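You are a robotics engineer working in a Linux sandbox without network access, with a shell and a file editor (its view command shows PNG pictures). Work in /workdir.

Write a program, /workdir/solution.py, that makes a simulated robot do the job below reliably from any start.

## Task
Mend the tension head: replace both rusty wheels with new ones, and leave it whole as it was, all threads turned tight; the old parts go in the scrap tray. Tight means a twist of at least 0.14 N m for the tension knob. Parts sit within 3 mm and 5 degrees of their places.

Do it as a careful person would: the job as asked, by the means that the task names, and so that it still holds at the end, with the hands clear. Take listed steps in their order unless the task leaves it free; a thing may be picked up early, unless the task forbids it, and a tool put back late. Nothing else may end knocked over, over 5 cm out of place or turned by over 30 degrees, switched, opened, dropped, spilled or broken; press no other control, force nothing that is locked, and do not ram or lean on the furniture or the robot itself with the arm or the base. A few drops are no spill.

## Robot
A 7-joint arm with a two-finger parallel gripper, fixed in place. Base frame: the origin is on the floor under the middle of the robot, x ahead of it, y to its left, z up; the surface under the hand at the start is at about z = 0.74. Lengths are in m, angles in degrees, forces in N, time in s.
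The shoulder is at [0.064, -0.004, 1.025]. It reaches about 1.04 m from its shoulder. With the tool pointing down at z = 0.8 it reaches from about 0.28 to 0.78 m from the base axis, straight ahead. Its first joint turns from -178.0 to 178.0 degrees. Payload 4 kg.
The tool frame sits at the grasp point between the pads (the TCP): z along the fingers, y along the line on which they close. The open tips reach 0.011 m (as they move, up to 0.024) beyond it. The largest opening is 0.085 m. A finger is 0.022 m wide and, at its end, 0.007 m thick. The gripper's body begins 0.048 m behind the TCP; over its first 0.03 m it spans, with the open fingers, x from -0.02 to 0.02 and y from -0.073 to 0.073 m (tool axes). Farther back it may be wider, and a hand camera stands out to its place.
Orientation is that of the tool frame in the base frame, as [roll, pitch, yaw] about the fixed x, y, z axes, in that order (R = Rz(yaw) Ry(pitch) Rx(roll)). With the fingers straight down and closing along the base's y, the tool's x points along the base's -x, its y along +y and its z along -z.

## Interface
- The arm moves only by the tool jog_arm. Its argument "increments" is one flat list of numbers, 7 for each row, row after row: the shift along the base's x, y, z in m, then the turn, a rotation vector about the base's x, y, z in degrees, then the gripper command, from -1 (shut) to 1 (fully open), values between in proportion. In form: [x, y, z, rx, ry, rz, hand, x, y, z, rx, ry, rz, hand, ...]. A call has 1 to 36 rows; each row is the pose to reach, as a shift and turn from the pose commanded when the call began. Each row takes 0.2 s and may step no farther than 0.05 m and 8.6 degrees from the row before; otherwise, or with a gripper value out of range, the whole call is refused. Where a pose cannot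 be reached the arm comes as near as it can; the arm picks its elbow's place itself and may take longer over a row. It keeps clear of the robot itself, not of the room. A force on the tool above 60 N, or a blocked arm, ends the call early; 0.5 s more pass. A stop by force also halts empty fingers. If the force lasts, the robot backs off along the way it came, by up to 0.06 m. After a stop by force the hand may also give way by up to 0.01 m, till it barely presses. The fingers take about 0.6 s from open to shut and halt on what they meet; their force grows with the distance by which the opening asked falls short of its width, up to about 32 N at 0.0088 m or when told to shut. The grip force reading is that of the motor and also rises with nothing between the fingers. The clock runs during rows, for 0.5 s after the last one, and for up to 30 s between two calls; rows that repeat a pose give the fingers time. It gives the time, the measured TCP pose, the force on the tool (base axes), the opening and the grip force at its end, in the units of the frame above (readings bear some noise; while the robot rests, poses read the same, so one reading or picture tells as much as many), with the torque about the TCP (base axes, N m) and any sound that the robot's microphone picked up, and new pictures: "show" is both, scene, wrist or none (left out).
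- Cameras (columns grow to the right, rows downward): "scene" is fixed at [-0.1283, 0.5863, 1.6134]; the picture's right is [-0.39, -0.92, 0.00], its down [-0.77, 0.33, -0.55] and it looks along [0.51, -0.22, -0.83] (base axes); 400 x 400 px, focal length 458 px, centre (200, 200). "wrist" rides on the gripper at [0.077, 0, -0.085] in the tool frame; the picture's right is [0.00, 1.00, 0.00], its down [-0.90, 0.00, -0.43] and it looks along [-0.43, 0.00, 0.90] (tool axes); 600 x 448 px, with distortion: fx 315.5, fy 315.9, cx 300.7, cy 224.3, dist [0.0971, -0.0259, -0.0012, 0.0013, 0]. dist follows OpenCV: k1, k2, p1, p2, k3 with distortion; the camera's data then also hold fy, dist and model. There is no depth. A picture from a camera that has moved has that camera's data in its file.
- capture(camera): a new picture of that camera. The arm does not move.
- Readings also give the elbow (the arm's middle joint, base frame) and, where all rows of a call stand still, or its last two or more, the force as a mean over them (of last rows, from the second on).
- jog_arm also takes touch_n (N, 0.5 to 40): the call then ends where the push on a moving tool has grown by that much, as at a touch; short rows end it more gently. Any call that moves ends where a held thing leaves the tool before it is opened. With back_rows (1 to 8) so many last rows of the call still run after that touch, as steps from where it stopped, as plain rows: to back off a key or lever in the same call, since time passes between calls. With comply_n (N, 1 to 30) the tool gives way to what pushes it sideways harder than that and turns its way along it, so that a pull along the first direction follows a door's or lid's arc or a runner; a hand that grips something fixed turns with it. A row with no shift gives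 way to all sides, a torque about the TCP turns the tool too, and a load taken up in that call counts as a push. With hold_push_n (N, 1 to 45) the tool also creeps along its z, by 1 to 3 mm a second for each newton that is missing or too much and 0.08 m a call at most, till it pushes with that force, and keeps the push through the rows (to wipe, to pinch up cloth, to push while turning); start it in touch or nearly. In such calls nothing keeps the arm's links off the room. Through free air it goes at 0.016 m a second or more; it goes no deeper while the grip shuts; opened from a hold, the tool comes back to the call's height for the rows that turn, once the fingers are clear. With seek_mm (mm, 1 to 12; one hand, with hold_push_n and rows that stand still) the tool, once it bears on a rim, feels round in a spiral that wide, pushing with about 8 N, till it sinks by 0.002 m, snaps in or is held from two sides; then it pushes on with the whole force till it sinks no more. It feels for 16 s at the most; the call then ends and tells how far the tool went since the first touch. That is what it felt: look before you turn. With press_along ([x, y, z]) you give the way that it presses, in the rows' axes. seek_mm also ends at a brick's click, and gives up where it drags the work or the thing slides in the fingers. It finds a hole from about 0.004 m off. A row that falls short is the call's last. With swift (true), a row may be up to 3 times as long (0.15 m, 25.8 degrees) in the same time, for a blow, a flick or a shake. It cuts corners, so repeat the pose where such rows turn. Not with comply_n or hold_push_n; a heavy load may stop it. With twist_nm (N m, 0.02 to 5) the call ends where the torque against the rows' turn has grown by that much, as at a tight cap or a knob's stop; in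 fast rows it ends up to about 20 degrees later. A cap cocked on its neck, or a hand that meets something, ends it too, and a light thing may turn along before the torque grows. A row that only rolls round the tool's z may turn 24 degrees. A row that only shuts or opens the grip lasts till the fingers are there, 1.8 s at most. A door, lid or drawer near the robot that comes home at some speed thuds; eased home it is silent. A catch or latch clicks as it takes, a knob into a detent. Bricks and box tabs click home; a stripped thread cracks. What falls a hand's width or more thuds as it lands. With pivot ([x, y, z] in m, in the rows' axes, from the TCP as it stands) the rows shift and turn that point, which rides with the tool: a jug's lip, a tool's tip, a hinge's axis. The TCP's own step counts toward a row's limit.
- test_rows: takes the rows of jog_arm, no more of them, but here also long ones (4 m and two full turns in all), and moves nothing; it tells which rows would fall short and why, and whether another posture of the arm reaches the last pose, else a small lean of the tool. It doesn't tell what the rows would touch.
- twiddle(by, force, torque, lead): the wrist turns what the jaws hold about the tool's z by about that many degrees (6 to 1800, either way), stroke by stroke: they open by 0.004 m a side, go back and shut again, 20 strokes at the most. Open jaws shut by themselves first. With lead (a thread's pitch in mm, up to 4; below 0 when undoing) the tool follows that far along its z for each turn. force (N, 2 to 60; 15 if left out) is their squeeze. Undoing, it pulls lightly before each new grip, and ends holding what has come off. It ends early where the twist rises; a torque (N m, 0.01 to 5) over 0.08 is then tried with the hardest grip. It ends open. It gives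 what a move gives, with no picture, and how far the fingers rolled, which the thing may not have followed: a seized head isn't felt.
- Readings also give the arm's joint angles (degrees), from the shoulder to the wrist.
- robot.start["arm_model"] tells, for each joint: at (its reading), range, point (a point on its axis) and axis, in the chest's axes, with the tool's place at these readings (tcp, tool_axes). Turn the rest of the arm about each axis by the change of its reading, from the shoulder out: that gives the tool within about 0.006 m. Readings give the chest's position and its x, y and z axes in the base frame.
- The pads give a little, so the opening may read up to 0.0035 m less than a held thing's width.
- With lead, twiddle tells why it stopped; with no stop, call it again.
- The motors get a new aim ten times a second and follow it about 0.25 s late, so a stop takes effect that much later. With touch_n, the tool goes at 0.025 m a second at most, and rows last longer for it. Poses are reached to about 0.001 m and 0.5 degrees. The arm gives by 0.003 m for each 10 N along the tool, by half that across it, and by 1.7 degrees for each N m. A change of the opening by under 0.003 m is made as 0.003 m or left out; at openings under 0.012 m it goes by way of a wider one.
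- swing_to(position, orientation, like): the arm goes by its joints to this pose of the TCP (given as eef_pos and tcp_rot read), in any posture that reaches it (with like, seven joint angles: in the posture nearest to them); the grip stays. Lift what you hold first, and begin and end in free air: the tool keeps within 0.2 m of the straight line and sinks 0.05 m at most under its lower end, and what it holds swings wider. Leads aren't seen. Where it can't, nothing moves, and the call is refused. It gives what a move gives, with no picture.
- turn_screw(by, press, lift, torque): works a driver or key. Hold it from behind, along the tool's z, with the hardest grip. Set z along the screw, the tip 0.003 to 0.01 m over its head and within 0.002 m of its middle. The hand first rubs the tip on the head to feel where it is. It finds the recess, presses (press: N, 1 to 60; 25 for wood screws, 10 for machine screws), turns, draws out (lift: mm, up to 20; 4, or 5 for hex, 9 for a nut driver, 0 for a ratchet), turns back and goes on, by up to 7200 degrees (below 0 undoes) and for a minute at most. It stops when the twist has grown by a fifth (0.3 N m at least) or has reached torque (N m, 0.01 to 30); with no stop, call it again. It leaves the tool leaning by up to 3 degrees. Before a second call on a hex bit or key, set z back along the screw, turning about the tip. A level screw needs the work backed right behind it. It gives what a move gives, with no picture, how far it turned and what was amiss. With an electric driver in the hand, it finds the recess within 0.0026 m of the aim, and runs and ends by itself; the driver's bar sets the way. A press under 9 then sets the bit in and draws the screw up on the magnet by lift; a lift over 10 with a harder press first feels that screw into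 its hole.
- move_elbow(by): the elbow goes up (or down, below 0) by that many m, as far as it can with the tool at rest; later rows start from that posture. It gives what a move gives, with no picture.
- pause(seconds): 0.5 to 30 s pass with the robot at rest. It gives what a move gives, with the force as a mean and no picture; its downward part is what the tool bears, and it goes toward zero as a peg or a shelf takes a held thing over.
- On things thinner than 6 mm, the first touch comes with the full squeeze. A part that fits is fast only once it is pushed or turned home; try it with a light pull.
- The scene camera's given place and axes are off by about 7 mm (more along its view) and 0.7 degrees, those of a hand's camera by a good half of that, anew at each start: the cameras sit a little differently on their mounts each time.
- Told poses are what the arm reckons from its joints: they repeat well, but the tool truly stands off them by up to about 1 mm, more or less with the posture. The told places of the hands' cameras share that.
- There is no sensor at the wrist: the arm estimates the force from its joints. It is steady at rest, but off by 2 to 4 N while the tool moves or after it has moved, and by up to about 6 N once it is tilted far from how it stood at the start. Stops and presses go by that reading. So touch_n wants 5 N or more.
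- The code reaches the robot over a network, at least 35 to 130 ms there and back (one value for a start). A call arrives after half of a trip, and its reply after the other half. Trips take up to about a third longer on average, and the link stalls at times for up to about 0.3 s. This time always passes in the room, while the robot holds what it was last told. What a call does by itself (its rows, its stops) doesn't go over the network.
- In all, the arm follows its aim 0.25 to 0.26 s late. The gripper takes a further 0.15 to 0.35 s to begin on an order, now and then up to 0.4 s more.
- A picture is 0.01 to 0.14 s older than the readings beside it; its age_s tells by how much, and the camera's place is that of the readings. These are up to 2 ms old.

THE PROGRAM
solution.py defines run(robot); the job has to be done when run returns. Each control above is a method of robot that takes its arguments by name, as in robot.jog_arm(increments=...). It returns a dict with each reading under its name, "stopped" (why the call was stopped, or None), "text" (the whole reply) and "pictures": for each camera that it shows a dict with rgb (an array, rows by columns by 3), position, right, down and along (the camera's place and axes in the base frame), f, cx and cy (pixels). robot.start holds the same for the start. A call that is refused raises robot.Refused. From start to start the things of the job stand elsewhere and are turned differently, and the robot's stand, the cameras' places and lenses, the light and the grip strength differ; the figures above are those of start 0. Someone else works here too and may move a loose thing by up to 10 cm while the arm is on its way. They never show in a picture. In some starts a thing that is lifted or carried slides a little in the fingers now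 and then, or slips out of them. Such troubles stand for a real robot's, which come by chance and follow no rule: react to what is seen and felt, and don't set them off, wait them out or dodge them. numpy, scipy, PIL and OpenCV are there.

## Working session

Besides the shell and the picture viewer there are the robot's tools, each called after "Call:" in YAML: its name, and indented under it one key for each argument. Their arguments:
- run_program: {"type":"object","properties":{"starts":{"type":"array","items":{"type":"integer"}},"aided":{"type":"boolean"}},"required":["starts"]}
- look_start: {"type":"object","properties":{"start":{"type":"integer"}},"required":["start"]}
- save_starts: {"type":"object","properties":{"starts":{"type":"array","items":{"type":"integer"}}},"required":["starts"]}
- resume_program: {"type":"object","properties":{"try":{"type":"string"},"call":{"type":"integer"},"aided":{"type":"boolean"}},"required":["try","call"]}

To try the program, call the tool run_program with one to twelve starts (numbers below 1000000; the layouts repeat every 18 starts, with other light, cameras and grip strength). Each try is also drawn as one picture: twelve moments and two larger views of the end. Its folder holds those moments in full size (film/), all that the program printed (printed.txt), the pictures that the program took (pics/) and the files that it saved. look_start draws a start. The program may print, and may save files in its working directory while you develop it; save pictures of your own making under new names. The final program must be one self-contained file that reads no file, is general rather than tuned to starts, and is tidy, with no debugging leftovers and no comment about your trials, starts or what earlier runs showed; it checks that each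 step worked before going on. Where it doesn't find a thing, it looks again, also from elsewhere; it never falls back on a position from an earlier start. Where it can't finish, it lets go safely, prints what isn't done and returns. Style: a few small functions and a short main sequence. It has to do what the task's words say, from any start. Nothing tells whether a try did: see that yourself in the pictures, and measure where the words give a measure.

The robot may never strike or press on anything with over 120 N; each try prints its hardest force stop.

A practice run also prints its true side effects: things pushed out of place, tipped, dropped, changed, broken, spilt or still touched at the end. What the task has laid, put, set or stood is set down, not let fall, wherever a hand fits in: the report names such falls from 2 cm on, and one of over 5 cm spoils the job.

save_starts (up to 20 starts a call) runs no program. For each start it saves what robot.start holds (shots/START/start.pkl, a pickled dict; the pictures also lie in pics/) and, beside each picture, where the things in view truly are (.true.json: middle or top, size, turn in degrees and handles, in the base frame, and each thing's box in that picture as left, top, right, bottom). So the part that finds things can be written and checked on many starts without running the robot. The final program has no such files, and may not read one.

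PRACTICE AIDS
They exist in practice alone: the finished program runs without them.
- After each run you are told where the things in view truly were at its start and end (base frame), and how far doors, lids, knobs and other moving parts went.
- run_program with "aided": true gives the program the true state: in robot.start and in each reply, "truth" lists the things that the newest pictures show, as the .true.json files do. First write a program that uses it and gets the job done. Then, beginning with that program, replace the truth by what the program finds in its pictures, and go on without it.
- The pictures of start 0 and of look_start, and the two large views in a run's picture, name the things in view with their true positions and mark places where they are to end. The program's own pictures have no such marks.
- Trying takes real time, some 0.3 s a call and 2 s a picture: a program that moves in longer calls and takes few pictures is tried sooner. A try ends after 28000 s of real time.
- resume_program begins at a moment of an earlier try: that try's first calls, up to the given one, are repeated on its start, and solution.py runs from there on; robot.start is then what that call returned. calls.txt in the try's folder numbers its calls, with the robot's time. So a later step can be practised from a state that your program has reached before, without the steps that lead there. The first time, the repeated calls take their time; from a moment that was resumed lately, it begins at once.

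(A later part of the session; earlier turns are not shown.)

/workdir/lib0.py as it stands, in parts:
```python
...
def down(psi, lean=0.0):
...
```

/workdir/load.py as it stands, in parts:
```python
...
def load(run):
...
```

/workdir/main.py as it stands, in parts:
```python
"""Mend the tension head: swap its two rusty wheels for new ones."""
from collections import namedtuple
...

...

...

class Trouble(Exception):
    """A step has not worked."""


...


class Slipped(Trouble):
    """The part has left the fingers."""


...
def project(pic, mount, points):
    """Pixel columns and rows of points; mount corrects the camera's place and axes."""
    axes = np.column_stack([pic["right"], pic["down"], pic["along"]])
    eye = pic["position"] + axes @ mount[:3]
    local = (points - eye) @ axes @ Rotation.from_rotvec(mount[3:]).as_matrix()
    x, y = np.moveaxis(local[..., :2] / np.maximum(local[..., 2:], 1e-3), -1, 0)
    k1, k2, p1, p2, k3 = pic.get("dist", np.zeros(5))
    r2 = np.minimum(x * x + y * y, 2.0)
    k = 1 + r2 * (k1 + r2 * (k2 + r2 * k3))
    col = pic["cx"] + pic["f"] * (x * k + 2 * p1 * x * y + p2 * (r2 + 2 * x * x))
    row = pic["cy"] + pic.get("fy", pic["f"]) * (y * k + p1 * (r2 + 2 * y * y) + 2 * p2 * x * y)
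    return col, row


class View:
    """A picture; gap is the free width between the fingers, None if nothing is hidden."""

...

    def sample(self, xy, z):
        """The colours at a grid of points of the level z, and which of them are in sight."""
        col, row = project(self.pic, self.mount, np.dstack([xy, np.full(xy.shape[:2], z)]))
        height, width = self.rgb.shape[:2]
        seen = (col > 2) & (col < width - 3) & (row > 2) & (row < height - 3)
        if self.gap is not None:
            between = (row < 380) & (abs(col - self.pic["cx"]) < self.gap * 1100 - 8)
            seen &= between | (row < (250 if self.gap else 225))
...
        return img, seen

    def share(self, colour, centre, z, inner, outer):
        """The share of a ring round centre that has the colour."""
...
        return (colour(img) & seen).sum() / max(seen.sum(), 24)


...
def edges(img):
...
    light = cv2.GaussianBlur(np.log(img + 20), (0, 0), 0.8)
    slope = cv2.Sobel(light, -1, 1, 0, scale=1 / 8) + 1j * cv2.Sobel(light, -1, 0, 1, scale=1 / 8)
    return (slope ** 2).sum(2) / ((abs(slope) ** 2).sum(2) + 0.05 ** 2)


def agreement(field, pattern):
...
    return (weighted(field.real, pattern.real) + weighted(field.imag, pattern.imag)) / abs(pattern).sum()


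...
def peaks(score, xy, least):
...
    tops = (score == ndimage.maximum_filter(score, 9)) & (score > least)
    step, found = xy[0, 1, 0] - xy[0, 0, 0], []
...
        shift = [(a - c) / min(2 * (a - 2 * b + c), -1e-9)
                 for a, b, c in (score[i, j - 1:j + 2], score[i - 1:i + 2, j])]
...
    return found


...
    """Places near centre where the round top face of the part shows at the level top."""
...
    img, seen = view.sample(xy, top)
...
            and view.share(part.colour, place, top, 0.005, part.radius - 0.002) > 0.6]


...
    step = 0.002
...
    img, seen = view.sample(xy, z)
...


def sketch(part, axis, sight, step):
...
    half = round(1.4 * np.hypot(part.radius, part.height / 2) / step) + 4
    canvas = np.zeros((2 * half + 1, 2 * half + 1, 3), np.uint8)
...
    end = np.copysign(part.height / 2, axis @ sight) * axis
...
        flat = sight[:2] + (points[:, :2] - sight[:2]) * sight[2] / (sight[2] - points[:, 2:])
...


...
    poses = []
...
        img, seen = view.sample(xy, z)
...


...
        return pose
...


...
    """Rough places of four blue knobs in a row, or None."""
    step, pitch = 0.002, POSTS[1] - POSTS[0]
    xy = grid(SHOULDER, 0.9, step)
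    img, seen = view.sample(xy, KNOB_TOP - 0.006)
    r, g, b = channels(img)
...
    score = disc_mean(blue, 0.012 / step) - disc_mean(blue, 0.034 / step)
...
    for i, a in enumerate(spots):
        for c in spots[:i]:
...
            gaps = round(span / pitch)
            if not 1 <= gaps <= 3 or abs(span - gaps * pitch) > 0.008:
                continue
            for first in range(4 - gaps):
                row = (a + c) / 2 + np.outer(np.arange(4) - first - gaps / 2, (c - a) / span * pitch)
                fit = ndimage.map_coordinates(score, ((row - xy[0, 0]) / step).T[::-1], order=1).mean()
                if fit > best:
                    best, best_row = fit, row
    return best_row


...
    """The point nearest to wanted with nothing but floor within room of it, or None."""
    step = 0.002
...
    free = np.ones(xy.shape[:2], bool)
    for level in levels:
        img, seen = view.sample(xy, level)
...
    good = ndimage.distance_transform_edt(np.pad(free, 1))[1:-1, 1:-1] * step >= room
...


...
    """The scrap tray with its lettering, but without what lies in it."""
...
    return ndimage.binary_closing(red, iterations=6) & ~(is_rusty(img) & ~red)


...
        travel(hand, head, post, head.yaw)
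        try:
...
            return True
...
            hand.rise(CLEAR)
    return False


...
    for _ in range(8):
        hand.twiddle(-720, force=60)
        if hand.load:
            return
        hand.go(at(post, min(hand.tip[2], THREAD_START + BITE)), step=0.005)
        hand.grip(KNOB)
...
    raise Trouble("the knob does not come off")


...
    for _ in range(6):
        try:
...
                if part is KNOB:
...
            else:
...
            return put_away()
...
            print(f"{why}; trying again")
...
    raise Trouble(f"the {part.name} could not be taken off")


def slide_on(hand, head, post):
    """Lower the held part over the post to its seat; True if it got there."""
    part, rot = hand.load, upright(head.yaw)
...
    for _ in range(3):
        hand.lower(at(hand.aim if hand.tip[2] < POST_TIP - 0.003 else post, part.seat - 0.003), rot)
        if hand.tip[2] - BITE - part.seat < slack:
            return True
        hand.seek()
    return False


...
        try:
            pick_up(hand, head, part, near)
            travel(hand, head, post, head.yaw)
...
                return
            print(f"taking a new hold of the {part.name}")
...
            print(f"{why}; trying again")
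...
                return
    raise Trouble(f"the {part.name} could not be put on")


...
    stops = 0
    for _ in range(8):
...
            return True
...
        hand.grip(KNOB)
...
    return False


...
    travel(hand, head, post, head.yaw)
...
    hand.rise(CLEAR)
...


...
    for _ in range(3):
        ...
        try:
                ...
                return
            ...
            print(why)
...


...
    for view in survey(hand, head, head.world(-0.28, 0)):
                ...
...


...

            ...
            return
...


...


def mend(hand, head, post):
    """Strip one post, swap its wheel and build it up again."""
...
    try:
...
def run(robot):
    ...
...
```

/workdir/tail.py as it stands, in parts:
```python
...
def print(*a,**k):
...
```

```bash
cd /workdir && ls runs | tail -5 && mkdir -p src && cat > src/a_pictures.py <<'E'
"""Mend the tension head: swap its two rusty wheels for new ones."""
from collections import namedtuple

import cv2
import numpy as np
from scipy import ndimage
from scipy.linalg import null_space
from scipy.optimize import least_squares
from scipy.spatial.transform import Rotation

# Heights in the base frame and sizes of the tension head (m).
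TABLE = 0.74
TRAY_FLOOR = TABLE + 0.004
TRAY_RIM = TABLE + 0.027
PLATE = TABLE + 0.034
POST_TIP = TABLE + 0.1015
THREAD_START = TABLE + 0.094
KNOB_TOP = TABLE + 0.108
PLATE_HALF = np.array([0.14, 0.044])
POSTS = (np.arange(4) - 1.5) * 0.068
LUG = 0.153
BORE = 0.0032
LEAD_MM = 1.0
TWIST = 0.3

# Fingertip heights for travelling; the lane and the parking row in front of the head.
LOW = TABLE + 0.04
CLEAR = KNOB_TOP + 0.012
SURVEY = TABLE + 0.32
LANE = -0.11
PARKING = -0.16

# The arm and its hand.
UP = np.array([0.0, 0.0, 1.0])
SHOULDER = np.array([0.06, 0.0, 1.025])
REACH = 0.73
TIP = 0.024
WRIST_TO_TIP = 0.334
FULL_OPEN = 0.085
BITE = 0.002

# Pictures are balanced so that the table has this colour.
WOOD = np.array([163.0, 145.0, 117.0])


# ---------------------------------------------------------------- colours and parts

def channels(img):
    return np.moveaxis(img + 4.0, -1, 0)


def is_blue(img):
    r, g, b = channels(img)
    return (b > 1.35 * g) & (b > 1.7 * r)


def is_bluish(img):
    r, g, b = channels(img)
    return b > 1.35 * r


def is_red(img):
    r, g, b = channels(img)
    return (r > 1.7 * g) & (g - b < 0.18 * (r - b)) & (r > 60)


def is_rusty(img):
    r, g, b = channels(img)
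    return (r > 1.4 * g) & (g - b > 0.19 * (r - b)) & (g - b < 0.45 * (r - b))


def is_pale(img):
    r, g, b = channels(img)
    return (r < 1.25 * b) & (b < 1.3 * r) & (g > 55)


def is_black(img):
    r, g, b = channels(img)
    return (r < 1.3 * b) & (b < 1.4 * r) & (g < 90)


def is_wood(img):
    light = img.sum(-1, keepdims=True) + 1
    return (np.linalg.norm(img / light - WOOD / WOOD.sum(), axis=-1) < 0.035) & (light[..., 0] > 0.45 * WOOD.sum())


Part = namedtuple("Part", "name radius height seat colour")
KNOB = Part("tension knob", 0.013, 0.02, THREAD_START, is_blue)
BARREL = Part("spring barrel", 0.0095, 0.02, TABLE + 0.068, is_black)
DISC = Part("pressure disc", 0.0135, 0.01, TABLE + 0.058, is_pale)
OLD_WHEEL = Part("rusty wheel", 0.018, 0.01, TABLE + 0.048, is_rusty)
NEW_WHEEL = Part("new wheel", 0.018, 0.01, TABLE + 0.048, is_pale)

# A loose part: place is (x, y, the level it rests on); its axis is tilted toward the heading turn.
Pose = namedtuple("Pose", "fit place tilt turn")
Lens = namedtuple("Lens", "mount gains")


class Trouble(Exception):
    """A step has not worked."""


class Missed(Trouble):
    """The hand did not get hold of the part."""


class Slipped(Trouble):
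    """The part has left the fingers."""


def at(xy, z):
    return np.array([xy[0], xy[1], z])


def apart(a, b):
    return np.linalg.norm(a[..., :2] - b[..., :2], axis=-1)


def heading(v):
    return np.degrees(np.arctan2(v[1], v[0]))


def wrap(angle):
    return (angle + 180) % 360 - 180


def turned(axis, degrees):
    return Rotation.from_euler(axis, degrees, degrees=True)


def circle(count):
    angle = np.linspace(0, 2 * np.pi, count, endpoint=False)
    return np.column_stack([np.cos(angle), np.sin(angle)])


def middle_height(part, tilt):
    tilt = np.radians(tilt)
    return part.radius * abs(np.sin(tilt)) + part.height / 2 * abs(np.cos(tilt))


# ---------------------------------------------------------------- pictures

def project(pic, mount, points):
    """Pixel columns and rows of points; mount corrects the camera's place and axes."""
    axes = np.column_stack([pic["right"], pic["down"], pic["along"]])
    eye = pic["position"] + axes @ mount[:3]
    local = (points - eye) @ axes @ Rotation.from_rotvec(mount[3:]).as_matrix()
    x, y = np.moveaxis(local[..., :2] / np.maximum(local[..., 2:], 1e-3), -1, 0)
    k1, k2, p1, p2, k3 = pic.get("dist", np.zeros(5))
    r2 = np.minimum(x * x + y * y, 2.0)
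    k = 1 + r2 * (k1 + r2 * (k2 + r2 * k3))
    col = pic["cx"] + pic["f"] * (x * k + 2 * p1 * x * y + p2 * (r2 + 2 * x * x))
    row = pic["cy"] + pic.get("fy", pic["f"]) * (y * k + p1 * (r2 + 2 * y * y) + 2 * p2 * x * y)
    return col, row


class View:
    """A picture; gap is the free width between the fingers, None if nothing is hidden."""

    def __init__(self, pic, lens=Lens(np.zeros(6), np.ones(3)), gap=None):
        self.pic, self.mount, self.gap, self.eye = pic, lens.mount, gap, np.array(pic["position"])
        glare = pic["rgb"].min(2, keepdims=True) > 230
        self.rgb = np.float32(np.where(glare, 245 * lens.gains[1], pic["rgb"] * lens.gains))
        self.step = 0.0005 if self.eye[2] < TABLE + 0.35 else 0.001

    def sample(self, xy, z):
        """The colours at a grid of points of the level z, and which of them are in sight."""
        col, row = project(self.pic, self.mount, np.dstack([xy, np.full(xy.shape[:2], z)]))
        height, width = self.rgb.shape[:2]
        seen = (col > 2) & (col < width - 3) & (row > 2) & (row < height - 3)
        if self.gap is not None:
            between = (row < 380) & (abs(col - self.pic["cx"]) < self.gap * 1100 - 8)
            seen &= between | (row < (250 if self.gap else 225))
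        img = cv2.remap(self.rgb, np.float32(col), np.float32(row), cv2.INTER_LINEAR, None, cv2.BORDER_REPLICATE)
        return img, seen

    def share(self, colour, centre, z, inner, outer):
        """The share of a ring round centre that has the colour."""
        img, seen = self.sample(centre[:2] + np.linspace(inner, outer, 4)[:, None, None] * circle(48), z)
        return (colour(img) & seen).sum() / max(seen.sum(), 24)


def grid(centre, half, step):
    ticks = np.arange(-round(half / step), round(half / step) + 1) * step
    return np.dstack(np.meshgrid(centre[0] + ticks, centre[1] + ticks))


def kernel_polar(radius):
    x, y = np.moveaxis(grid([0, 0], int(radius) + 4, 1), -1, 0)
    return np.hypot(x, y), np.arctan2(y, x)


def weighted(field, kernel):
    return cv2.filter2D(np.float32(field), -1, np.float32(kernel))


def disc_mean(field, radius):
    inside = kernel_polar(radius)[0] <= radius
    return weighted(field, inside / inside.sum())


def edges(img):
    """Edges as complex numbers: twice their direction, and their strength up to 1."""
    light = cv2.GaussianBlur(np.log(img + 20), (0, 0), 0.8)
    slope = cv2.Sobel(light, -1, 1, 0, scale=1 / 8) + 1j * cv2.Sobel(light, -1, 0, 1, scale=1 / 8)
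    return (slope ** 2).sum(2) / ((abs(slope) ** 2).sum(2) + 0.05 ** 2)


def agreement(field, pattern):
    """How well the edges round each pixel follow those of a pattern, up to 1."""
    return (weighted(field.real, pattern.real) + weighted(field.imag, pattern.imag)) / abs(pattern).sum()


def roundness(field, radius):
    r, angle = kernel_polar(radius)
    return agreement(field, np.exp(2j * angle - 0.5 * (r - radius) ** 2))


def peaks(score, xy, least):
    """The places of the local maxima over least, the best first."""
    tops = (score == ndimage.maximum_filter(score, 9)) & (score > least)
    step, found = xy[0, 1, 0] - xy[0, 0, 0], []
    for i, j in sorted(np.argwhere(tops[1:-1, 1:-1]) + 1, key=lambda top: -score[tuple(top)]):
        shift = [(a - c) / min(2 * (a - 2 * b + c), -1e-9)
                 for a, b, c in (score[i, j - 1:j + 2], score[i - 1:i + 2, j])]
        found.append(xy[i, j] + step * np.array(shift))
    return found


def find_faces(view, part, centre, top, within, least=0.45):
    """Places near centre where the round top face of the part shows at the level top."""
    xy = grid(centre, within + part.radius + 6 * view.step, view.step)
    img, seen = view.sample(xy, top)
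    field = edges(img) * seen
    score = roundness(field, part.radius / view.step)
    if part not in (KNOB, BARREL):
        score = (2 * score + roundness(field, BORE / view.step)) / 3
    return [place for place in peaks(score, xy, least) if apart(place, centre) <= within
            and view.share(part.colour, place, top, 0.005, part.radius - 0.002) > 0.6]


def find_blobs(view, part, centre, z, within):
    """Places near centre where the colour of the part forms a small patch."""
    step = 0.002
    xy = grid(centre, within + 0.03, step)
    img, seen = view.sample(xy, z)
    colour = part.colour(img) & seen
    score = ndimage.gaussian_filter(disc_mean(colour, 0.01 / step) - disc_mean(colour, 0.03 / step), 2)
    return [place for place in peaks(score, xy, 0.08) if apart(place, centre) <= within]


def sketch(part, axis, sight, step):
    """A drawing of the part as it shows from sight, on the level of its middle."""
    half = round(1.4 * np.hypot(part.radius, part.height / 2) / step) + 4
    canvas = np.zeros((2 * half + 1, 2 * half + 1, 3), np.uint8)
    ring = circle(32) @ null_space([axis]).T
    end = np.copysign(part.height / 2, axis @ sight) * axis
    cuts = [-1, *np.linspace(-0.7, 0.7, 10), 1] if part is BARREL else [-1, 1]
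    solids = [(np.vstack([part.radius * ring + a * end, part.radius * ring + b * end]), (60, 250)[i % 2])
              for i, (a, b) in enumerate(zip(cuts, cuts[1:]))]
    if part is not BARREL:
        solids += [(part.radius * ring + end, 250), (BORE * ring + end, 250 if part is KNOB else 1)]
    for points, shade in solids:
        flat = sight[:2] + (points[:, :2] - sight[:2]) * sight[2] / (sight[2] - points[:, 2:])
        cv2.fillConvexPoly(canvas, cv2.convexHull(np.int32((flat / step + half) * 16)), (shade,) * 3, cv2.LINE_8, 4)
    return np.float32(canvas)


def fit_pose(view, part, near):
    """The pose near a place that suits the picture best: standing, leaning or lying."""
    poses = []
    for tilt, turns, doubt in ((0, [0], 0), (50, range(0, 360, 20), 0.1), (90, range(0, 180, 10), 0.03)):
        z = near[2] + middle_height(part, tilt)
        xy = grid(near, 1.4 * np.hypot(part.radius, part.height / 2) + 0.014, view.step)
        img, seen = view.sample(xy, z)
        field, colour = edges(img) * seen, part.colour(img) & seen
        for turn in turns:
            drawing = sketch(part, turned("yz", [tilt, turn]).apply(UP), view.eye - at(near, z), view.step)
            inside = drawing[..., 0] > 0
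            coloured = weighted(colour, inside / inside.sum()) > (0.12 if part is BARREL else 0.45)
            score = agreement(field, edges(drawing)) * (coloured & (apart(xy, near) < 0.012))
            best = np.unravel_index(score.argmax(), score.shape)
            poses.append(Pose(score[best] - doubt, at(xy[best], near[2]), tilt, turn))
    return max(poses, key=lambda pose: pose.fit)


def refine(view, part, pose):
    """Centre a standing part on its top face, and tell a knob that stands on its head."""
    if pose.tilt:
        return pose
    top = pose.place[2] + part.height
    xy = (find_faces(view, part, pose.place, top, 0.004, least=0.3) + [pose.place])[0]
    inverted = part is KNOB and view.share(is_blue, xy, top, 0.0, 0.002) < 0.5
    return Pose(pose.fit, at(xy, pose.place[2]), 180 * inverted, 0)


def find_row(view, least):
    """Rough places of four blue knobs in a row, or None."""
    step, pitch = 0.002, POSTS[1] - POSTS[0]
    xy = grid(SHOULDER, 0.9, step)
    img, seen = view.sample(xy, KNOB_TOP - 0.006)
    r, g, b = channels(img)
    blue = np.clip(((b - np.maximum(g, r)) / (b + g + 22) - 0.12) / 0.07, 0, 1) * seen
    score = disc_mean(blue, 0.012 / step) - disc_mean(blue, 0.034 / step)
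    spots = peaks(score, xy, 0.35)[:30]
    best, best_row = least, None
    for i, a in enumerate(spots):
        for c in spots[:i]:
            span = apart(c, a)
            gaps = round(span / pitch)
            if not 1 <= gaps <= 3 or abs(span - gaps * pitch) > 0.008:
                continue
            for first in range(4 - gaps):
                row = (a + c) / 2 + np.outer(np.arange(4) - first - gaps / 2, (c - a) / span * pitch)
                fit = ndimage.map_coordinates(score, ((row - xy[0, 0]) / step).T[::-1], order=1).mean()
                if fit > best:
                    best, best_row = fit, row
    return best_row


def free_place(view, floor, levels, room, wanted, allowed=lambda xy: True):
    """The point nearest to wanted with nothing but floor within room of it, or None."""
    step = 0.002
    xy = grid(wanted, 0.25, step)
    free = np.ones(xy.shape[:2], bool)
    for level in levels:
        img, seen = view.sample(xy, level)
        free &= seen & ~ndimage.binary_opening(~floor(cv2.blur(img, (2, 2))))
    good = ndimage.distance_transform_edt(np.pad(free, 1))[1:-1, 1:-1] * step >= room
    return min(xy[good & allowed(xy)], key=lambda place: apart(place, wanted), default=None)


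def is_scrap_floor(img):
    """The scrap tray with its lettering, but without what lies in it."""
    red = ndimage.binary_opening(is_red(img), iterations=2)
    return ndimage.binary_closing(red, iterations=6) & ~(is_rusty(img) & ~red)

E
cat > src/b_hand.py <<'E'

# ---------------------------------------------------------------- the hand

def upright(yaw):
    """The tool pointing down, with its camera side toward the heading yaw."""
    return turned("xz", [180, yaw])


def lean_to_reach(tip):
    """The outward lean, as a rotation, without which the fingertips would not get there."""
    out = at(tip - SHOULDER, 0)
    far = np.linalg.norm(out)
    for lean in np.radians(np.arange(0, 35, 0.5)):
        rise = tip[2] + WRIST_TO_TIP * np.cos(lean) - SHOULDER[2]
        if np.hypot(far - WRIST_TO_TIP * np.sin(lean), rise) <= REACH:
            return Rotation.from_rotvec(np.cross(out / far, UP) * lean)
    raise Missed("a place is out of reach")


class Hand:
    """Moves the point between the shut fingertips and keeps track of what is held."""

    def __init__(self, robot):
        self.robot, self.lens = robot, Lens(np.zeros(6), np.ones(3))
        self.jaw, self.load, self.width = FULL_OPEN, None, 0.0
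        self.aim, self.aim_rot = np.zeros(3), Rotation.identity()
        self.read(robot.start)

    def read(self, reply, trust=1.0):
        """Take in a reply; trust is how far the commanded pose is now the measured one."""
        self.reply, self.opening = reply, reply["opening"]
        self.rot = turned("xyz", reply["tcp_rot"])
        self.tip = reply["eef_pos"] + self.rot.apply(TIP * UP)
        self.yaw = heading(self.rot.apply([1, 0, 0]))
        self.aim = self.aim + trust * (self.tip - self.aim)
        self.aim_rot = (self.rot * self.aim_rot.inv()) ** trust * self.aim_rot
        if self.load and self.opening < self.width - 0.004:
            part, self.load = self.load, None
            raise Slipped(f"the {part.name} slipped out")

    def jog(self, poses, **options):
        """Run through poses (tip, rotation); True if the arm was stopped on the way."""
        start, back = self.aim - self.aim_rot.apply(TIP * UP), self.aim_rot.inv()
        rows = [[*(tip - rot.apply(TIP * UP) - start), *(rot * back).as_rotvec(degrees=True),
                 2 * self.jaw / FULL_OPEN - 1] for tip, rot in poses]
        reply = self.robot.jog_arm(increments=np.ravel(rows).tolist(), show="none", **options)
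        self.aim, self.aim_rot = poses[-1]
        short = np.linalg.norm(reply["eef_pos"] - start - rows[-1][:3]) > 0.003
        self.read(reply, 1.0 if reply["stopped"] or short else 0.3)
        return bool(reply["stopped"])

    def turn_to(self, yaw, tip):
        """The turn to that heading that keeps the last joint within its range."""
        turn = wrap(yaw - heading(self.aim_rot.apply([1, 0, 0])))
        swing = wrap(heading(tip - SHOULDER) - heading(self.tip - SHOULDER))
        joint = self.reply["joint angles"][6] - swing + turn
        return turn - 360 * np.sign(joint) if abs(joint) > 180 else turn

    def go(self, tip, yaw=None, rot=None, step=0.04, touch=None):
        """Move in a straight line; True if a touch ended the move."""
        if rot is None:
            rot = lean_to_reach(tip) * upright(self.yaw if yaw is None else yaw)
        turn = self.turn_to(heading(rot.apply([1, 0, 0])), tip)
        start, start_rot = self.aim, self.aim_rot
        tilt = rot * (turned("z", turn) * start_rot).inv()
        angle = abs(turn) + np.degrees(tilt.magnitude())
        step = min(step, 0.02) if self.load else step
        count = max(1, int(np.ceil(max(np.linalg.norm(tip - start) / step, angle / 8))))
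        poses = [(start + t * (tip - start), tilt ** t * turned("z", t * turn) * start_rot)
                 for t in np.arange(1, count + 1) / count]
        per_call = 36 if angle < 170 else 20
        for first in range(0, count, per_call):
            if self.jog(poses[first:first + per_call], **({"touch_n": touch} if touch else {})):
                if touch:
                    return True
                raise Trouble(f"the arm was stopped: {self.reply['stopped']}")
        return False

    def creep(self, tip, yaw=None):
        """Move where something may be in the way, and go back if it is."""
        start, start_rot = self.aim, self.aim_rot
        if self.go(tip, yaw, step=0.01, touch=12):
            self.go(start, rot=start_rot, step=0.01)
            raise Missed("something is in the hand's way")

    def rise(self, z):
        if self.aim[2] < z - 0.002:
            self.go(at(self.aim, z), step=0.02)

    def lift(self, z):
        """Raise what was just gripped, unless it holds fast."""
        if self.go(at(self.aim, z), rot=self.aim_rot, step=0.005, touch=25):
            self.let_go()
            raise Missed("what was gripped holds fast")

    def lower(self, target, rot):
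        """Feel the way down to target; the height by which it stays short."""
        for _ in range(3):
            before = self.tip[2]
            if not self.go(target, rot=rot, step=0.0025, touch=6):
                break
            if self.tip[2] - target[2] < 0.006 or before - self.tip[2] < 0.001:
                break
        return self.tip[2] - target[2]

    def seek(self):
        """Feel round for the post with the bore of the held part, and push it down."""
        self.jog([(self.aim, self.aim_rot)] * 3, hold_push_n=8, seek_mm=5)
        self.read(self.reply)

    def set_jaw(self, width):
        self.jaw, self.load = width, None
        self.jog([(self.aim, self.aim_rot)])

    def open_for(self, width):
        self.width = width
        self.set_jaw(width + 0.014)

    def let_go(self):
        self.set_jaw(self.width + 0.012)

    def grip(self, part):
        """Shut the fingers on something of the width that they were opened for."""
        self.set_jaw(0.0)
        if not -0.002 < self.opening - self.width < 0.0035:
            self.let_go()
            raise Missed(f"the fingers did not close on the {part.name}")
        self.load = part

    def twiddle(self, by, **options):
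        """Turn the gripped knob; why it stopped, or None. A knob that has come off stays held."""
        self.load = None
        self.read(self.robot.twiddle(by=by, lead=LEAD_MM * np.sign(by), **options))
        stopped = self.reply["stopped"]
        if abs(self.opening - self.width) < 0.003:
            self.load = KNOB
        else:
            self.let_go()
        return stopped

    def look(self):
        pic = self.robot.capture(camera="wrist")["pictures"]["wrist"]
        return View(pic, self.lens, 0.0 if self.load else self.opening)

    def look_from(self, xy, yaw):
        """A wide view from high over xy, or from as near to it as the arm gets."""
        if self.jaw < FULL_OPEN:
            self.set_jaw(FULL_OPEN)
        self.go(at(SHOULDER[:2] + (xy - SHOULDER[:2]) * min(1, 0.66 / apart(xy, SHOULDER)), SURVEY), yaw)
        return self.look()

    def holds_true(self):
        """Whether the held part shows upright and in the middle of the fingers."""
        face = self.tip - self.rot.apply(UP) * (self.load.height - BITE)
        return bool(find_faces(View(self.look().pic, self.lens), self.load, face, face[2], 0.0035, least=0.3))

E
cat > src/c_bench.py <<'E'

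# ---------------------------------------------------------------- the head

class Head:
    """The tension head's frame: u along the posts, n away from the robot."""

    def __init__(self, row):
        self.centre = row.mean(0)
        u = (row[-1] - row[0]) / apart(row[-1], row[0])
        self.axes = np.array([u, [-u[1], u[0]]])
        self.axes *= np.sign(self.axes[1] @ self.centre)
        self.facing = heading(self.axes[1])
        self.yaw = self.facing + 90
        self.posts = np.array([self.world(u, 0) for u in POSTS])

    def world(self, u, n):
        return self.centre + np.array([u, n]) @ self.axes

    def local(self, xy):
        return np.moveaxis((xy[..., :2] - self.centre) @ self.axes.T, -1, 0)

    def gap(self, xy):
        """The distance from the line of posts."""
        u, n = self.local(xy)
        return np.hypot(np.maximum(abs(u) - POSTS[-1], 0), n)

    def covers(self, xy):
        return np.all(abs(self.local(xy)) < PLATE_HALF)

    def clearance(self, points):
        """The distance of each point from the stacks on the posts and from the plate."""
        (u, n), z = self.local(points), points[:, 2]
        stacks = np.maximum(apart(points[:, None], self.posts).min(1) - OLD_WHEEL.radius, z - KNOB_TOP)
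        plate = np.max([abs(u) - PLATE_HALF[0], abs(n) - PLATE_HALF[1], z - PLATE + 0.005], 0)
        return np.minimum(stacks, plate)


def guess_heads(hand):
    """Rough sightings of the head: from the start, then with the hand swung round the base."""
    pictures, home = hand.robot.start["pictures"], hand.tip - SHOULDER
    views = [View(pictures["scene"]), View(pictures["wrist"], gap=hand.opening)]
    for swing in (0, 30, -30, 60, -60, 90, -90, 120):
        yield from (Head(row) for row in (find_row(view, 0.55) for view in views) if row is not None)
        out = turned("z", swing).apply(home)[:2] / np.linalg.norm(home[:2])
        views = [hand.look_from(SHOULDER[:2] + 0.55 * out, heading(out)),
                 View(hand.robot.capture(camera="scene")["pictures"]["scene"])]


def sight_head(hand):
    """The head as it shows from above, and that view."""
    for guess in guess_heads(hand):
        view = hand.look_from(guess.world(0, -0.05), guess.facing)
        row = find_row(view, 0.6)
        if row is not None:
            return Head(row), view
    raise Trouble("the tension head was not found")


def white_balance(view, head):
    """The gains that give the table in front of the head its usual colour."""
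    xy = grid(head.centre, 0.25, 0.004)
    (u, n), (img, seen) = head.local(xy), view.sample(xy, TABLE)
    return WOOD / np.median(img[seen & (abs(u) < 0.14) & (abs(n + 0.125) < 0.04)], 0)


def fit_head(views, head):
    """Fit the row of knobs and the camera's seat on the hand to several views together."""
    sightings = [(view.pic, u, np.array(project(view.pic, view.mount, at(place, KNOB_TOP))))
                 for view in views for u, post in zip(POSTS, head.posts)
                 for place in find_faces(view, KNOB, post, KNOB_TOP, 0.02, least=0.5)[:1]]
    if len(sightings) < 8:
        raise Trouble("the knobs were not made out")

    def knob(x, u):
        return x[6:8] + u * np.array([np.cos(x[8]), np.sin(x[8])])

    def misfit(x):
        errors = [project(pic, x[:6], at(knob(x, u), KNOB_TOP)) - px for pic, u, px in sightings]
        return np.concatenate([*errors, x[:3] / 0.008, x[3:6] / 0.016])

    guess = [0] * 6 + [*head.centre, np.radians(heading(head.axes[0]))]
    x = least_squares(misfit, guess, loss="soft_l1", x_scale=0.001).x
    return Head(np.array([knob(x, u) for u in POSTS])), x[:6]


def measure_head(hand):
    """The head, and those of its posts that bear a rusty wheel."""
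    head, above = sight_head(hand)
    hand.lens = hand.lens._replace(gains=white_balance(above, head))
    views = [View(above.pic, hand.lens, above.gap)]
    for turn, height in ((0, 0.08), (-90, 0.08), (90, 0.08), (90, 0.03)):
        hand.go(at(head.centre, KNOB_TOP + height), head.facing + turn)
        views.append(hand.look())
    head, mount = fit_head(views, head)
    hand.lens = hand.lens._replace(mount=mount)
    views = [View(view.pic, hand.lens, view.gap) for view in views]
    top = OLD_WHEEL.seat + OLD_WHEEL.height
    rust = [max(view.share(is_rusty, post, top, 0.015, 0.017) for view in views) for post in head.posts]
    return head, [head.posts[i] for i in sorted(np.argsort(rust)[-2:]) if rust[i] > 0.2]


def travel(hand, head, xy, yaw, z=LOW):
    """Bring the fingertips over xy: by the lane, high near the head, and gently behind it."""
    (u0, n0), (u1, n1) = head.local(hand.aim), head.local(xy)
    route = [hand.aim[:2], xy[:2]]
    if abs(u1 - u0) > 0.1 or abs(wrap(yaw - hand.yaw)) > 20 and n0 > LANE and hand.aim[2] < CLEAR - 0.005:
        route[1:1] = [head.world(u0, min(n0, LANE)), head.world(u1, min(n1, LANE))]
    for leg, (a, b) in enumerate(zip(route, route[1:])):
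        level = max(z, CLEAR if head.gap(np.linspace(a, b, 20)).min() < 0.085 else LOW)
        if abs(hand.aim[2] - level) > 0.003:
            (hand.creep if head.local(a)[1] > 0.03 else hand.go)(at(a, level))
        turning = leg == 1 or len(route) == 2
        if turning or apart(a, b) > 0.001:
            (hand.creep if head.local(b)[1] > 0.03 else hand.go)(at(b, level), yaw if turning else None)


def survey(hand, head, near):
    """Views of the bench from high up, those nearest to a place first."""
    lookouts = [head.world(u, n) for u in (-0.3, 0.0, 0.3) for n in (-0.03, -0.13, 0.08)]
    first = head.world(head.local(near)[0], -0.03)
    for xy in [first] + sorted(lookouts, key=lambda xy: apart(xy, near)):
        if hand.aim[2] < SURVEY - 0.02:
            hand.rise(CLEAR)
            u, n = head.local(hand.aim)
            hand.go(at(head.world(u, min(n, 0)), CLEAR + 0.05))
        yield hand.look_from(xy, head.facing)


# ---------------------------------------------------------------- loose parts

def support(view, head, part, xy):
    """The level on which a loose part at xy would rest, or None if there is no such place."""
    (u, n), ring = head.local(xy), (xy, TRAY_FLOOR, part.radius + 0.008, part.radius + 0.014)
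    if head.covers(xy):
        level = PLATE
    elif view.share(is_bluish, *ring) + view.share(is_red, *ring) > 0.45:
        level = TRAY_FLOOR
    elif view.share(is_wood, *ring) > 0.3 and n < 0.16 and np.hypot(abs(u) - LUG, n) > 0.012:
        level = TABLE
    else:
        return None
    sight = np.linspace(at(xy, level + part.height), view.eye, 60)
    return level if head.clearance(sight).min() > -0.003 else None


def spot_parts(view, head, part, near, within, least):
    """The poses of loose parts of that kind round a place, the nearest first."""
    poses = []
    for level in (TABLE + 0.002, PLATE):
        top = level + part.height
        for xy in find_faces(view, part, near, top, within) + find_blobs(view, part, near, top - 0.004, within):
            foot = support(view, head, part, xy)
            if foot and abs(foot - level) < 0.01 and all(apart(xy, pose.place) > 0.018 for pose in poses):
                pose = fit_pose(view, part, at(xy, foot))
                poses += [refine(view, part, pose)] if pose.fit > least else []
    return sorted(poses, key=lambda pose: apart(pose.place, near))


def room_for_hand(head, place, yaw):
    """How far a hand with that heading keeps off the head and the board behind it."""
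    outline = [[x, side * y, h] for side in (-1, 1) for x, y, h in (
        (0.011, 0.03, 0), (-0.011, 0.03, 0), (0, 0.06, 0.05), (0, 0.073, 0.07),
        (0.06, 0.045, 0.09), (0.1, 0.045, 0.09), (0.08, 0, 0.09))]
    points = place + turned("z", yaw).apply(outline)
    u, n = head.local(points)
    board = np.maximum(abs(u) - 0.3, 0.05 + (points[:, 2] - TABLE) / 2 - n)
    return min(board.min(), head.clearance(points).min())


def best_yaw(head, pose, tried):
    """The heading of the hand that suits the pose and the place, and has not been tried."""
    azimuth, lean = heading(pose.place - SHOULDER), lean_to_reach(pose.place).magnitude()

    def merit(yaw):
        slant = lean * abs(np.sin(np.radians(yaw - azimuth)))
        failed = sum(abs(wrap(2 * (yaw - other))) < 60 for other in tried)
        return (min(room_for_hand(head, pose.place, yaw), 0.02) - 0.1 * slant - 0.03 * failed
                - 0.015 * by_ends(pose, yaw) - 1e-5 * abs(wrap(yaw - head.yaw)))

    every = {0: 15, 180: 15, 90: 90}.get(pose.tilt, 180)
    yaws = (head.yaw if every == 15 else pose.turn) + np.arange(0, 360, every)
    return max((yaw for yaw in yaws if abs(wrap(yaw - azimuth)) < 165), key=merit)


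def by_ends(pose, yaw):
    """Whether a hand with that heading closes along the axis of a lying part."""
    return pose.tilt == 90 and abs(wrap(2 * (yaw - pose.turn))) > 90


def hover_over(hand, head, part, near, tried, ignored):
    """The pose of the part as it shows from just above near, or None."""
    pose = Pose(0, near, 0, 0)
    for _ in range(3):
        near = pose.place
        hand.open_for(2 * part.radius)
        travel(hand, head, near, best_yaw(head, pose, tried), near[2] + 0.06)
        poses = [pose for pose in spot_parts(hand.look(), head, part, near, 0.1, 0.5) if not ignored(pose)]
        if not poses:
            return None
        pose = poses[0]
        if apart(pose.place, near) < 0.015 and abs(wrap(best_yaw(head, pose, tried) - hand.yaw)) < 25:
            break
    return pose


def close_on(hand, part, pose, yaw):
    """Go down round a part and grip it."""
    hand.open_for(part.height if by_ends(pose, yaw) else 2 * part.radius)
    rot = lean_to_reach(pose.place) * upright(yaw)
    slant = 0.025 * abs(rot.apply([0, 1, 0])[2]) + 0.011 * abs(rot.apply([1, 0, 0])[2])
    middle = middle_height(part, pose.tilt)
    target = pose.place + UP * (slant + (middle - 0.006 if pose.tilt % 180 else BITE))
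    touched = hand.go(pose.place + UP * (2 * middle + slant + 0.008), rot=rot, step=0.005, touch=8)
    if touched or hand.lower(target, rot) > 0.003:
        raise Missed(f"the fingers did not get down round the {part.name}")
    hand.grip(part)


def leads(hand, head, part, near, ignored):
    """Places to look for a part: where it is expected, then wherever it seems to be from high up."""
    if near is not None:
        yield near
    near = head.world(0.28, 0) if near is None else near
    for view in survey(hand, head, near):
        poses = [pose for pose in spot_parts(view, head, part, hand.tip, 0.35, 0.33) if not ignored(pose)]
        yield from [pose.place for pose in sorted(poses, key=lambda pose: -pose.fit)[:3]]


def grasp_loose(hand, head, part, near, ignored):
    """Find a loose part and lift it as it lies; its pose and the hand's heading."""
    for lead in leads(hand, head, part, near, ignored):
        tried = []
        for _ in range(4):
            try:
                pose = hover_over(hand, head, part, lead, tried, ignored)
                if pose is None:
                    break
                lead = pose.place
                tried.append(best_yaw(head, pose, tried))
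                travel(hand, head, lead, tried[-1], lead[2] + 0.06)
                close_on(hand, part, pose, tried[-1])
                hand.lift(lead[2] + 0.04)
                return pose, tried[-1]
            except Missed as why:
                print(f"{why}; looking again")
                hand.rise(lead[2] + 0.06)
    raise Trouble(f"the {part.name} was not found, or could not be picked up")


def set_down(hand, place, rot):
    """Lower the held part till it rests, let go and lift the hand off; where it was left."""
    hand.go(place + UP * 0.032, rot=rot)
    hand.lower(place - UP * 0.004, rot)
    place = at(hand.tip, place[2])
    hand.let_go()
    hand.go(place + UP * 0.055, rot=rot, step=0.015)
    hand.go(hand.aim)
    return place


def park(hand, head, tip_over=False):
    """Put the held part on a bare spot in front of the head, if asked tipped by a quarter turn."""
    here = np.clip(head.local(hand.aim)[0], -0.15, 0.15)
    room, row, leeway = (0.06, -0.14, 0.015) if tip_over else (0.038, PARKING + 0.015, 0.03)
    for shift in (0, 0.06, -0.06, 0.12, -0.12, 0.18, -0.18, 0.24, -0.24):
        travel(hand, head, head.world(here + shift, LANE), head.yaw, CLEAR)
        spot = free_place(hand.look(), is_wood, [TABLE], room, head.world(here + shift, PARKING),
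                          lambda xy: abs(head.local(xy)[1] - row) <= leeway)
        if spot is not None:
            spot = spot - 0.025 * tip_over * head.axes[0]
            hand.go(at(spot, LOW + 0.01))
            return set_down(hand, at(spot, TABLE), upright(head.yaw) * turned("y", 62 * tip_over))
    raise Trouble("there is no bare spot on the table")


def pick_up(hand, head, part, near, ignored=lambda pose: False):
    """Take a loose part upright; one that has fallen over, or stands too far off, is moved first."""
    for _ in range(8):
        pose, yaw = grasp_loose(hand, head, part, near, ignored)
        if not pose.tilt and lean_to_reach(pose.place).magnitude() < np.radians(4):
            return
        print(f"setting the {part.name} right")
        near = park(hand, head, tip_over=bool(pose.tilt) and not by_ends(pose, yaw))
    raise Trouble(f"the {part.name} could not be stood up")

E
cat > src/d_job.py <<'E'

# ---------------------------------------------------------------- the posts

def grip_on_post(hand, head, part, post):
    """Close the fingers on the uppermost part of the post; False if it is not there."""
    foot = KNOB_TOP - KNOB.height if part is KNOB else part.seat
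    for _ in range(2):
        hand.open_for(2 * part.radius)
        travel(hand, head, post, head.yaw)
        try:
            close_on(hand, part, Pose(1, at(post, foot), 0, 0), head.yaw)
            return True
        except Missed:
            hand.rise(CLEAR)
    return False


def unscrew(hand, post):
    """Turn the gripped knob off its thread; it ends in the fingers."""
    for _ in range(8):
        hand.twiddle(-720, force=60)
        if hand.load:
            return
        hand.go(at(post, min(hand.tip[2], THREAD_START + BITE)), step=0.005)
        hand.grip(KNOB)
    hand.let_go()
    raise Trouble("the knob does not come off")


def take_off(hand, head, part, post, put_away, near=None, ignored=lambda pose: False):
    """Take a part from its post, or from where it has fallen, to put_away; its place there."""
    for _ in range(6):
        try:
            if (near is None or apart(near, post) < 0.03) and grip_on_post(hand, head, part, post):
                if part is KNOB:
                    unscrew(hand, post)
                hand.lift(CLEAR)
            else:
                pick_up(hand, head, part, at(post, PLATE) if near is None else near, ignored)
            return put_away()
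        except (Slipped, Missed) as why:
            print(f"{why}; trying again")
            near = at(hand.tip, TABLE)
            hand.let_go()
    raise Trouble(f"the {part.name} could not be taken off")


def slide_on(hand, head, post):
    """Lower the held part over the post to its seat; True if it got there."""
    part, rot = hand.load, upright(head.yaw)
    slack = 0.0035 if part is KNOB else 0.007
    hand.go(at(post, POST_TIP + 0.01), rot=rot, step=0.005)
    for _ in range(3):
        hand.lower(at(hand.aim if hand.tip[2] < POST_TIP - 0.003 else post, part.seat - 0.003), rot)
        if hand.tip[2] - BITE - part.seat < slack:
            return True
        hand.seek()
    return False


def put_on(hand, head, part, post, near):
    """Fetch a loose part and seat it on the post; it stays in the fingers."""
    for attempt in range(8):
        try:
            pick_up(hand, head, part, near)
            travel(hand, head, post, head.yaw)
            if (attempt > 1 or hand.holds_true()) and slide_on(hand, head, post):
                return
            print(f"taking a new hold of the {part.name}")
            hand.lift(CLEAR)
            near = park(hand, head)
        except (Slipped, Missed) as why:
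            print(f"{why}; trying again")
            near = at(hand.tip, TABLE)
            hand.let_go()
            if apart(near, post) < 0.03 and grip_on_post(hand, head, part, post):
                return
    raise Trouble(f"the {part.name} could not be put on")


def screw_down(hand, post):
    """Turn the gripped knob till it has twice in a row borne the twist; False if it never does."""
    stops = 0
    for _ in range(8):
        stopped = hand.twiddle(90 if stops else 720, force=20, torque=TWIST)
        stops = stops + 1 if stopped else 0
        if stops == 2:
            return True
        hand.go(at(post, max(hand.tip[2], KNOB_TOP - KNOB.height + BITE)), step=0.005)
        hand.grip(KNOB)
    hand.let_go()
    return False


def knob_is_down(hand, head, post):
    """Feel the height of the knob's top with shut fingers."""
    travel(hand, head, post, head.yaw)
    hand.set_jaw(0.0)
    hand.lower(at(post, KNOB_TOP - 0.004), upright(head.yaw))
    height = hand.tip[2]
    hand.rise(CLEAR)
    return abs(height - KNOB_TOP) < 0.0025


def fasten(hand, head, post, near):
    """Put the knob on and turn it tight; a knob that does not go home is taken off and set anew."""
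    for _ in range(3):
        put_on(hand, head, KNOB, post, near)
        try:
            if screw_down(hand, post) and knob_is_down(hand, head, post):
                return
        except (Slipped, Missed) as why:
            print(why)
        print("the knob is not down and tight; setting it anew")
        near = take_off(hand, head, KNOB, post, lambda: park(hand, head))
    raise Trouble("the knob could not be turned tight")


def scrap_place(hand, head):
    """A free place in the scrap tray, and the places of the wheels that lie there already."""
    for view in survey(hand, head, head.world(-0.28, 0)):
        for room in (0.036, 0.029):
            spot = free_place(view, is_scrap_floor, [TRAY_FLOOR, TRAY_RIM], room, hand.tip[:2] - 0.07 * head.axes[1])
            if spot is not None:
                wheels = spot_parts(view, head, OLD_WHEEL, spot, 0.12, 0.33)
                return at(spot, TRAY_FLOOR), [pose.place for pose in wheels if pose.place[2] == TRAY_FLOOR]
    raise Trouble("no free place in the scrap tray was found")


def scrap_wheel(hand, head, post):
    """Take the rusty wheel off the post and lay it in the scrap tray."""
    def lay_in_tray():
        travel(hand, head, spot, head.yaw)
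        return set_down(hand, spot, lean_to_reach(spot) * upright(head.yaw))

    near = None
    for _ in range(3):
        spot, scrapped = scrap_place(hand, head)
        near = take_off(hand, head, OLD_WHEEL, post, lay_in_tray, near,
                        lambda pose: any(apart(pose.place, place) < 0.012 for place in scrapped))
        if hand.look().share(is_red, near, TRAY_FLOOR, 0.022, 0.028) > 0.35:
            return
    raise Trouble("the rusty wheel is not in the scrap tray")


# ---------------------------------------------------------------- the job

def centre_of_post(hand, head, post):
    """The post's place as its knob shows from right above."""
    hand.open_for(2 * KNOB.radius)
    travel(hand, head, post, head.yaw, CLEAR + 0.01)
    return (find_faces(hand.look(), KNOB, post, KNOB_TOP, 0.004, least=0.3) + [post])[0]


def mend(hand, head, post):
    """Strip one post, swap its wheel and build it up again."""
    post = centre_of_post(hand, head, post)
    parked = {part: take_off(hand, head, part, post, lambda: park(hand, head)) for part in (KNOB, BARREL, DISC)}
    scrap_wheel(hand, head, post)
    for part in (NEW_WHEEL, DISC, BARREL):
        put_on(hand, head, part, post, parked.get(part))
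        hand.let_go()
    fasten(hand, head, post, parked[KNOB])


def withdraw(hand, head):
    """Put down what is still held, and take the hand clear."""
    try:
        if hand.load:
            hand.lift(CLEAR)
            park(hand, head)
    except Trouble as why:
        print(why)
    hand.let_go()
    hand.rise(CLEAR + 0.05)


def run(robot):
    hand, head, mended = Hand(robot), None, 0
    try:
        head, rusty = measure_head(hand)
        for post in rusty:
            mend(hand, head, post)
            mended += 1
    except (Trouble, robot.Refused) as why:
        print(f"stopped: {why}")
    withdraw(hand, head)
    print("both wheels are replaced" if mended == 2 else f"not done: {2 - mended} of the 2 wheels not replaced")
E
cat > build.sh <<'E'
#!/bin/bash
cat src/a_pictures.py src/b_hand.py src/c_bench.py src/d_job.py > main.py
cat main.py "$@" > solution.py
python3 -c "import ast;ast.parse(open('solution.py').read())"; wc -l main.py
E
chmod +x build.sh; ./build.sh tail.py; python3 -c "import main"
```

```text
012_start1
012_start8
016_start0
016_start116
016_start134
966 main.py
```

```bash
cd /workdir && nproc && cat > load.py <<'E'
import pickle, numpy as np, cv2, os
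import main as M
def load(run):
    d=f'runs/{run}/'
    P=pickle.load(open(d+'pics.pkl','rb'))
    out=[]
    for n,cam,last,truth in P:
        pic=dict(cam); pic['rgb']=cv2.imread(d+f'c{n:04d}.png')[...,::-1].copy()
        out.append((n,pic,last,truth or []))
    v=M.View(out[0][1],gap=out[0][2]['opening'])
    head=M.Head(M.find_row(v,0.6)); lens=M.Lens(np.zeros(6),M.white_balance(v,head))
    views=[M.View(o[1],lens,o[2]['opening']) for o in out[:5]]
    head,mount=M.fit_head(views,head)
    return out,lens._replace(mount=mount),head
E
cat > t7.py <<'E'
from main import *
from load import load
import glob,pickle,json
for run in sorted(glob.glob('runs/01[0126]_*')):
    out,lens,head=load(run[5:])
    views=[View(o[1],lens,o[2]['opening']) for o in out[:5]]
    top=OLD_WHEEL.seat+OLD_WHEEL.height
    rust=[max(v.share(is_rusty,p,top,0.015,0.017) for v in views) for p in head.posts]
    n=sum(len(find_faces(v,KNOB,p,KNOB_TOP,0.02,0.5))>0 for v in views for p in head.posts)
    print(run[5:],np.round(rust,2),n,np.round(lens.gains,2))
cent={}
S=sorted(int(p[6:]) for p in glob.glob('shots/*'))
def things(s,c):
    j=json.load(open(f'shots/{s}/pics/000_{c}.true.json')); return j if isinstance(j,list) else j.get('things',j)
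for s in S:
    k=np.unique(np.array([t['centre'][:2] for c in ('scene','wrist') for t in things(s,c) if t['name']=='tension knob']),axis=0)
    if len(k)==4: cent[s%18]=k.mean(0)
E=[]
for s in S:
    st=pickle.load(open(f'shots/{s}/start.pkl','rb'))
    r=find_row(View(st['pictures']['scene']),0.55)
    E.append(9 if r is None else apart(r.mean(0),cent[s%18]))
print(np.sort(E)[-5:])
E
python3 t7.py
```

```text
2
010_start0 [0.74 0.   0.57 0.  ] 18 [0.98 1.02 1.07]
010_start1 [0.88 0.   0.54 0.  ] 17 [0.9  0.89 0.9 ]
010_start4 [0.85 0.   0.59 0.  ] 17 [0.9  0.89 0.92]
010_start6 [0.74 0.   0.57 0.  ] 19 [0.88 0.88 0.92]
011_start10 [0.97 0.   0.6  0.  ] 16 [0.92 0.93 0.97]
011_start11 [0.71 0.   0.49 0.  ] 19 [0.86 0.89 0.94]
011_start13 [1.   0.   0.56 0.  ] 17 [0.9  0.89 0.9 ]
011_start14 [0.68 0.   0.53 0.  ] 19 [1.07 1.1  1.05]
011_start16 [0.92 0.   0.6  0.  ] 16 [0.78 0.78 0.78]
011_start17 [0.84 0.   0.6  0.  ] 17 [0.95 0.98 0.99]
011_start2 [0.71 0.   0.57 0.  ] 19 [0.99 0.98 1.  ]
011_start3 [0.91 0.   0.61 0.  ] 16 [0.91 0.91 0.94]
011_start5 [0.88 0.   0.54 0.  ] 17 [0.88 0.84 0.79]
011_start7 [0.78 0.   0.55 0.  ] 17 [1.   1.01 1.07]
011_start8 [0.58 0.   0.53 0.  ] 19 [0.76 0.78 0.8 ]
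011_start9 [0.85 0.   0.58 0.  ] 18 [0.89 0.9  0.94]
012_start0 [0.68 0.   0.57 0.  ] 18 [0.97 1.01 1.07]
012_start1 [0.92 0.   0.54 0.  ] 17 [0.9  0.89 0.9 ]
012_start8 [0.59 0.   0.49 0.  ] 19 [0.76 0.78 0.8 ]
016_start0 [0.74 0.   0.58 0.  ] 18 [0.98 1.02 1.08]
016_start116 [0.58 0.   0.57 0.  ] 18 [0.67 0.65 0.63]
016_start134 [0.84 0.   0.55 0.  ] 18 [0.78 0.85 0.97]
[0.02275448 0.02323745 0.02433034 0.02576159 0.02975898]
```

```bash
cd /workdir && cat > t8.py <<'E'
import os; os.environ['OMP_NUM_THREADS']='1'
from main import *
from load import load
import glob,pickle,sys,time
from multiprocessing import Pool
cv2.setNumThreads(1)
PARTS=(KNOB,BARREL,DISC,OLD_WHEEL,NEW_WHEEL)
def job(run):
    out,lens,head=load(run); R=[]; T=[]
    for n,pic,last,truth in out[5:]:
        if last['opening']<0.03 or 0.035<last['opening']<0.0385: continue
        v=View(pic,lens,last['opening']); tip=np.array(last['eef_pos'])
        high=v.step>0.0007
        if not high and head.gap(tip)<0.02 and n%4: continue
        for k,p in enumerate(PARTS):
            t=time.time()
            ps=spot_parts(v,head,p,tip,0.35 if high else 0.1,0.3); T.append((high,time.time()-t))
            for pose in ps:
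                img,_=v.sample(grid(pose.place,0.03,0.0006),pose.place[2]+middle_height(p,pose.tilt))
                R.append((run,n,k,high,float(pose.fit),pose.place,pose.tilt,pose.turn,np.clip(img,0,255).astype(np.uint8)[::-1,:,::-1],head.local(pose.place)))
    return R,T
if __name__=='__main__':
    runs=sys.argv[1:]
    with Pool(min(len(runs),os.cpu_count())) as P: res=P.map(job,runs)
    R=sum([r for r,t in res],[]); T=np.array(sum([t for r,t in res],[]))
    pickle.dump(R,open('det.pkl','wb')); print(len(R),'time low',T[T[:,0]==0,1].mean(),'high',T[T[:,0]==1,1].mean(),T[:,1].max())
E
cat > t9.py <<'E'
import pickle,sys,cv2,numpy as np
R=pickle.load(open('det.pkl','rb'))
sel=sorted([r for r in R if eval(sys.argv[1],dict(k=r[2],high=r[3],fit=r[4],tilt=r[6],run=r[0],n=r[1]))],key=lambda r:r[4])
print(len(sel))
if len(sel)>126: sel=[sel[int(i)] for i in np.linspace(0,len(sel)-1,126)]
T=[]
for r in sel:
    im=r[8].copy()
    if r[6]%180: d=np.array([np.cos(np.radians(r[7])),-np.sin(np.radians(r[7]))]); cv2.line(im,tuple(int(x) for x in 50+d*32),tuple(int(x) for x in 50+d*48),(0,255,0),1)
    cv2.circle(im,(50,50),1,(255,0,255),-1)
    cv2.putText(im,f"{'KBDON'[r[2]]} {r[4]:.2f} t{r[6]}",(1,10),0,0.38,(0,255,255),1); cv2.putText(im,f"{r[0][2:].replace('_start','s')}#{r[1]}",(1,98),0,0.35,(0,255,255),1); T.append(im)
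while len(T)%14: T.append(np.zeros_like(T[0]))
cv2.imwrite('m.png',np.vstack([np.hstack(T[i:i+14]) for i in range(0,len(T),14)]))
E
time python3 t8.py 012_start0 012_start1 012_start8 011_start7 011_start9 011_start8; python3 t9.py "k==0 and not high"
```

```text
591 time low 0.5190872722530957 high 1.8028506467508716 9.51652193069458
77
real	7m7.805s
user	13m18.811s
sys	0m7.488s
```

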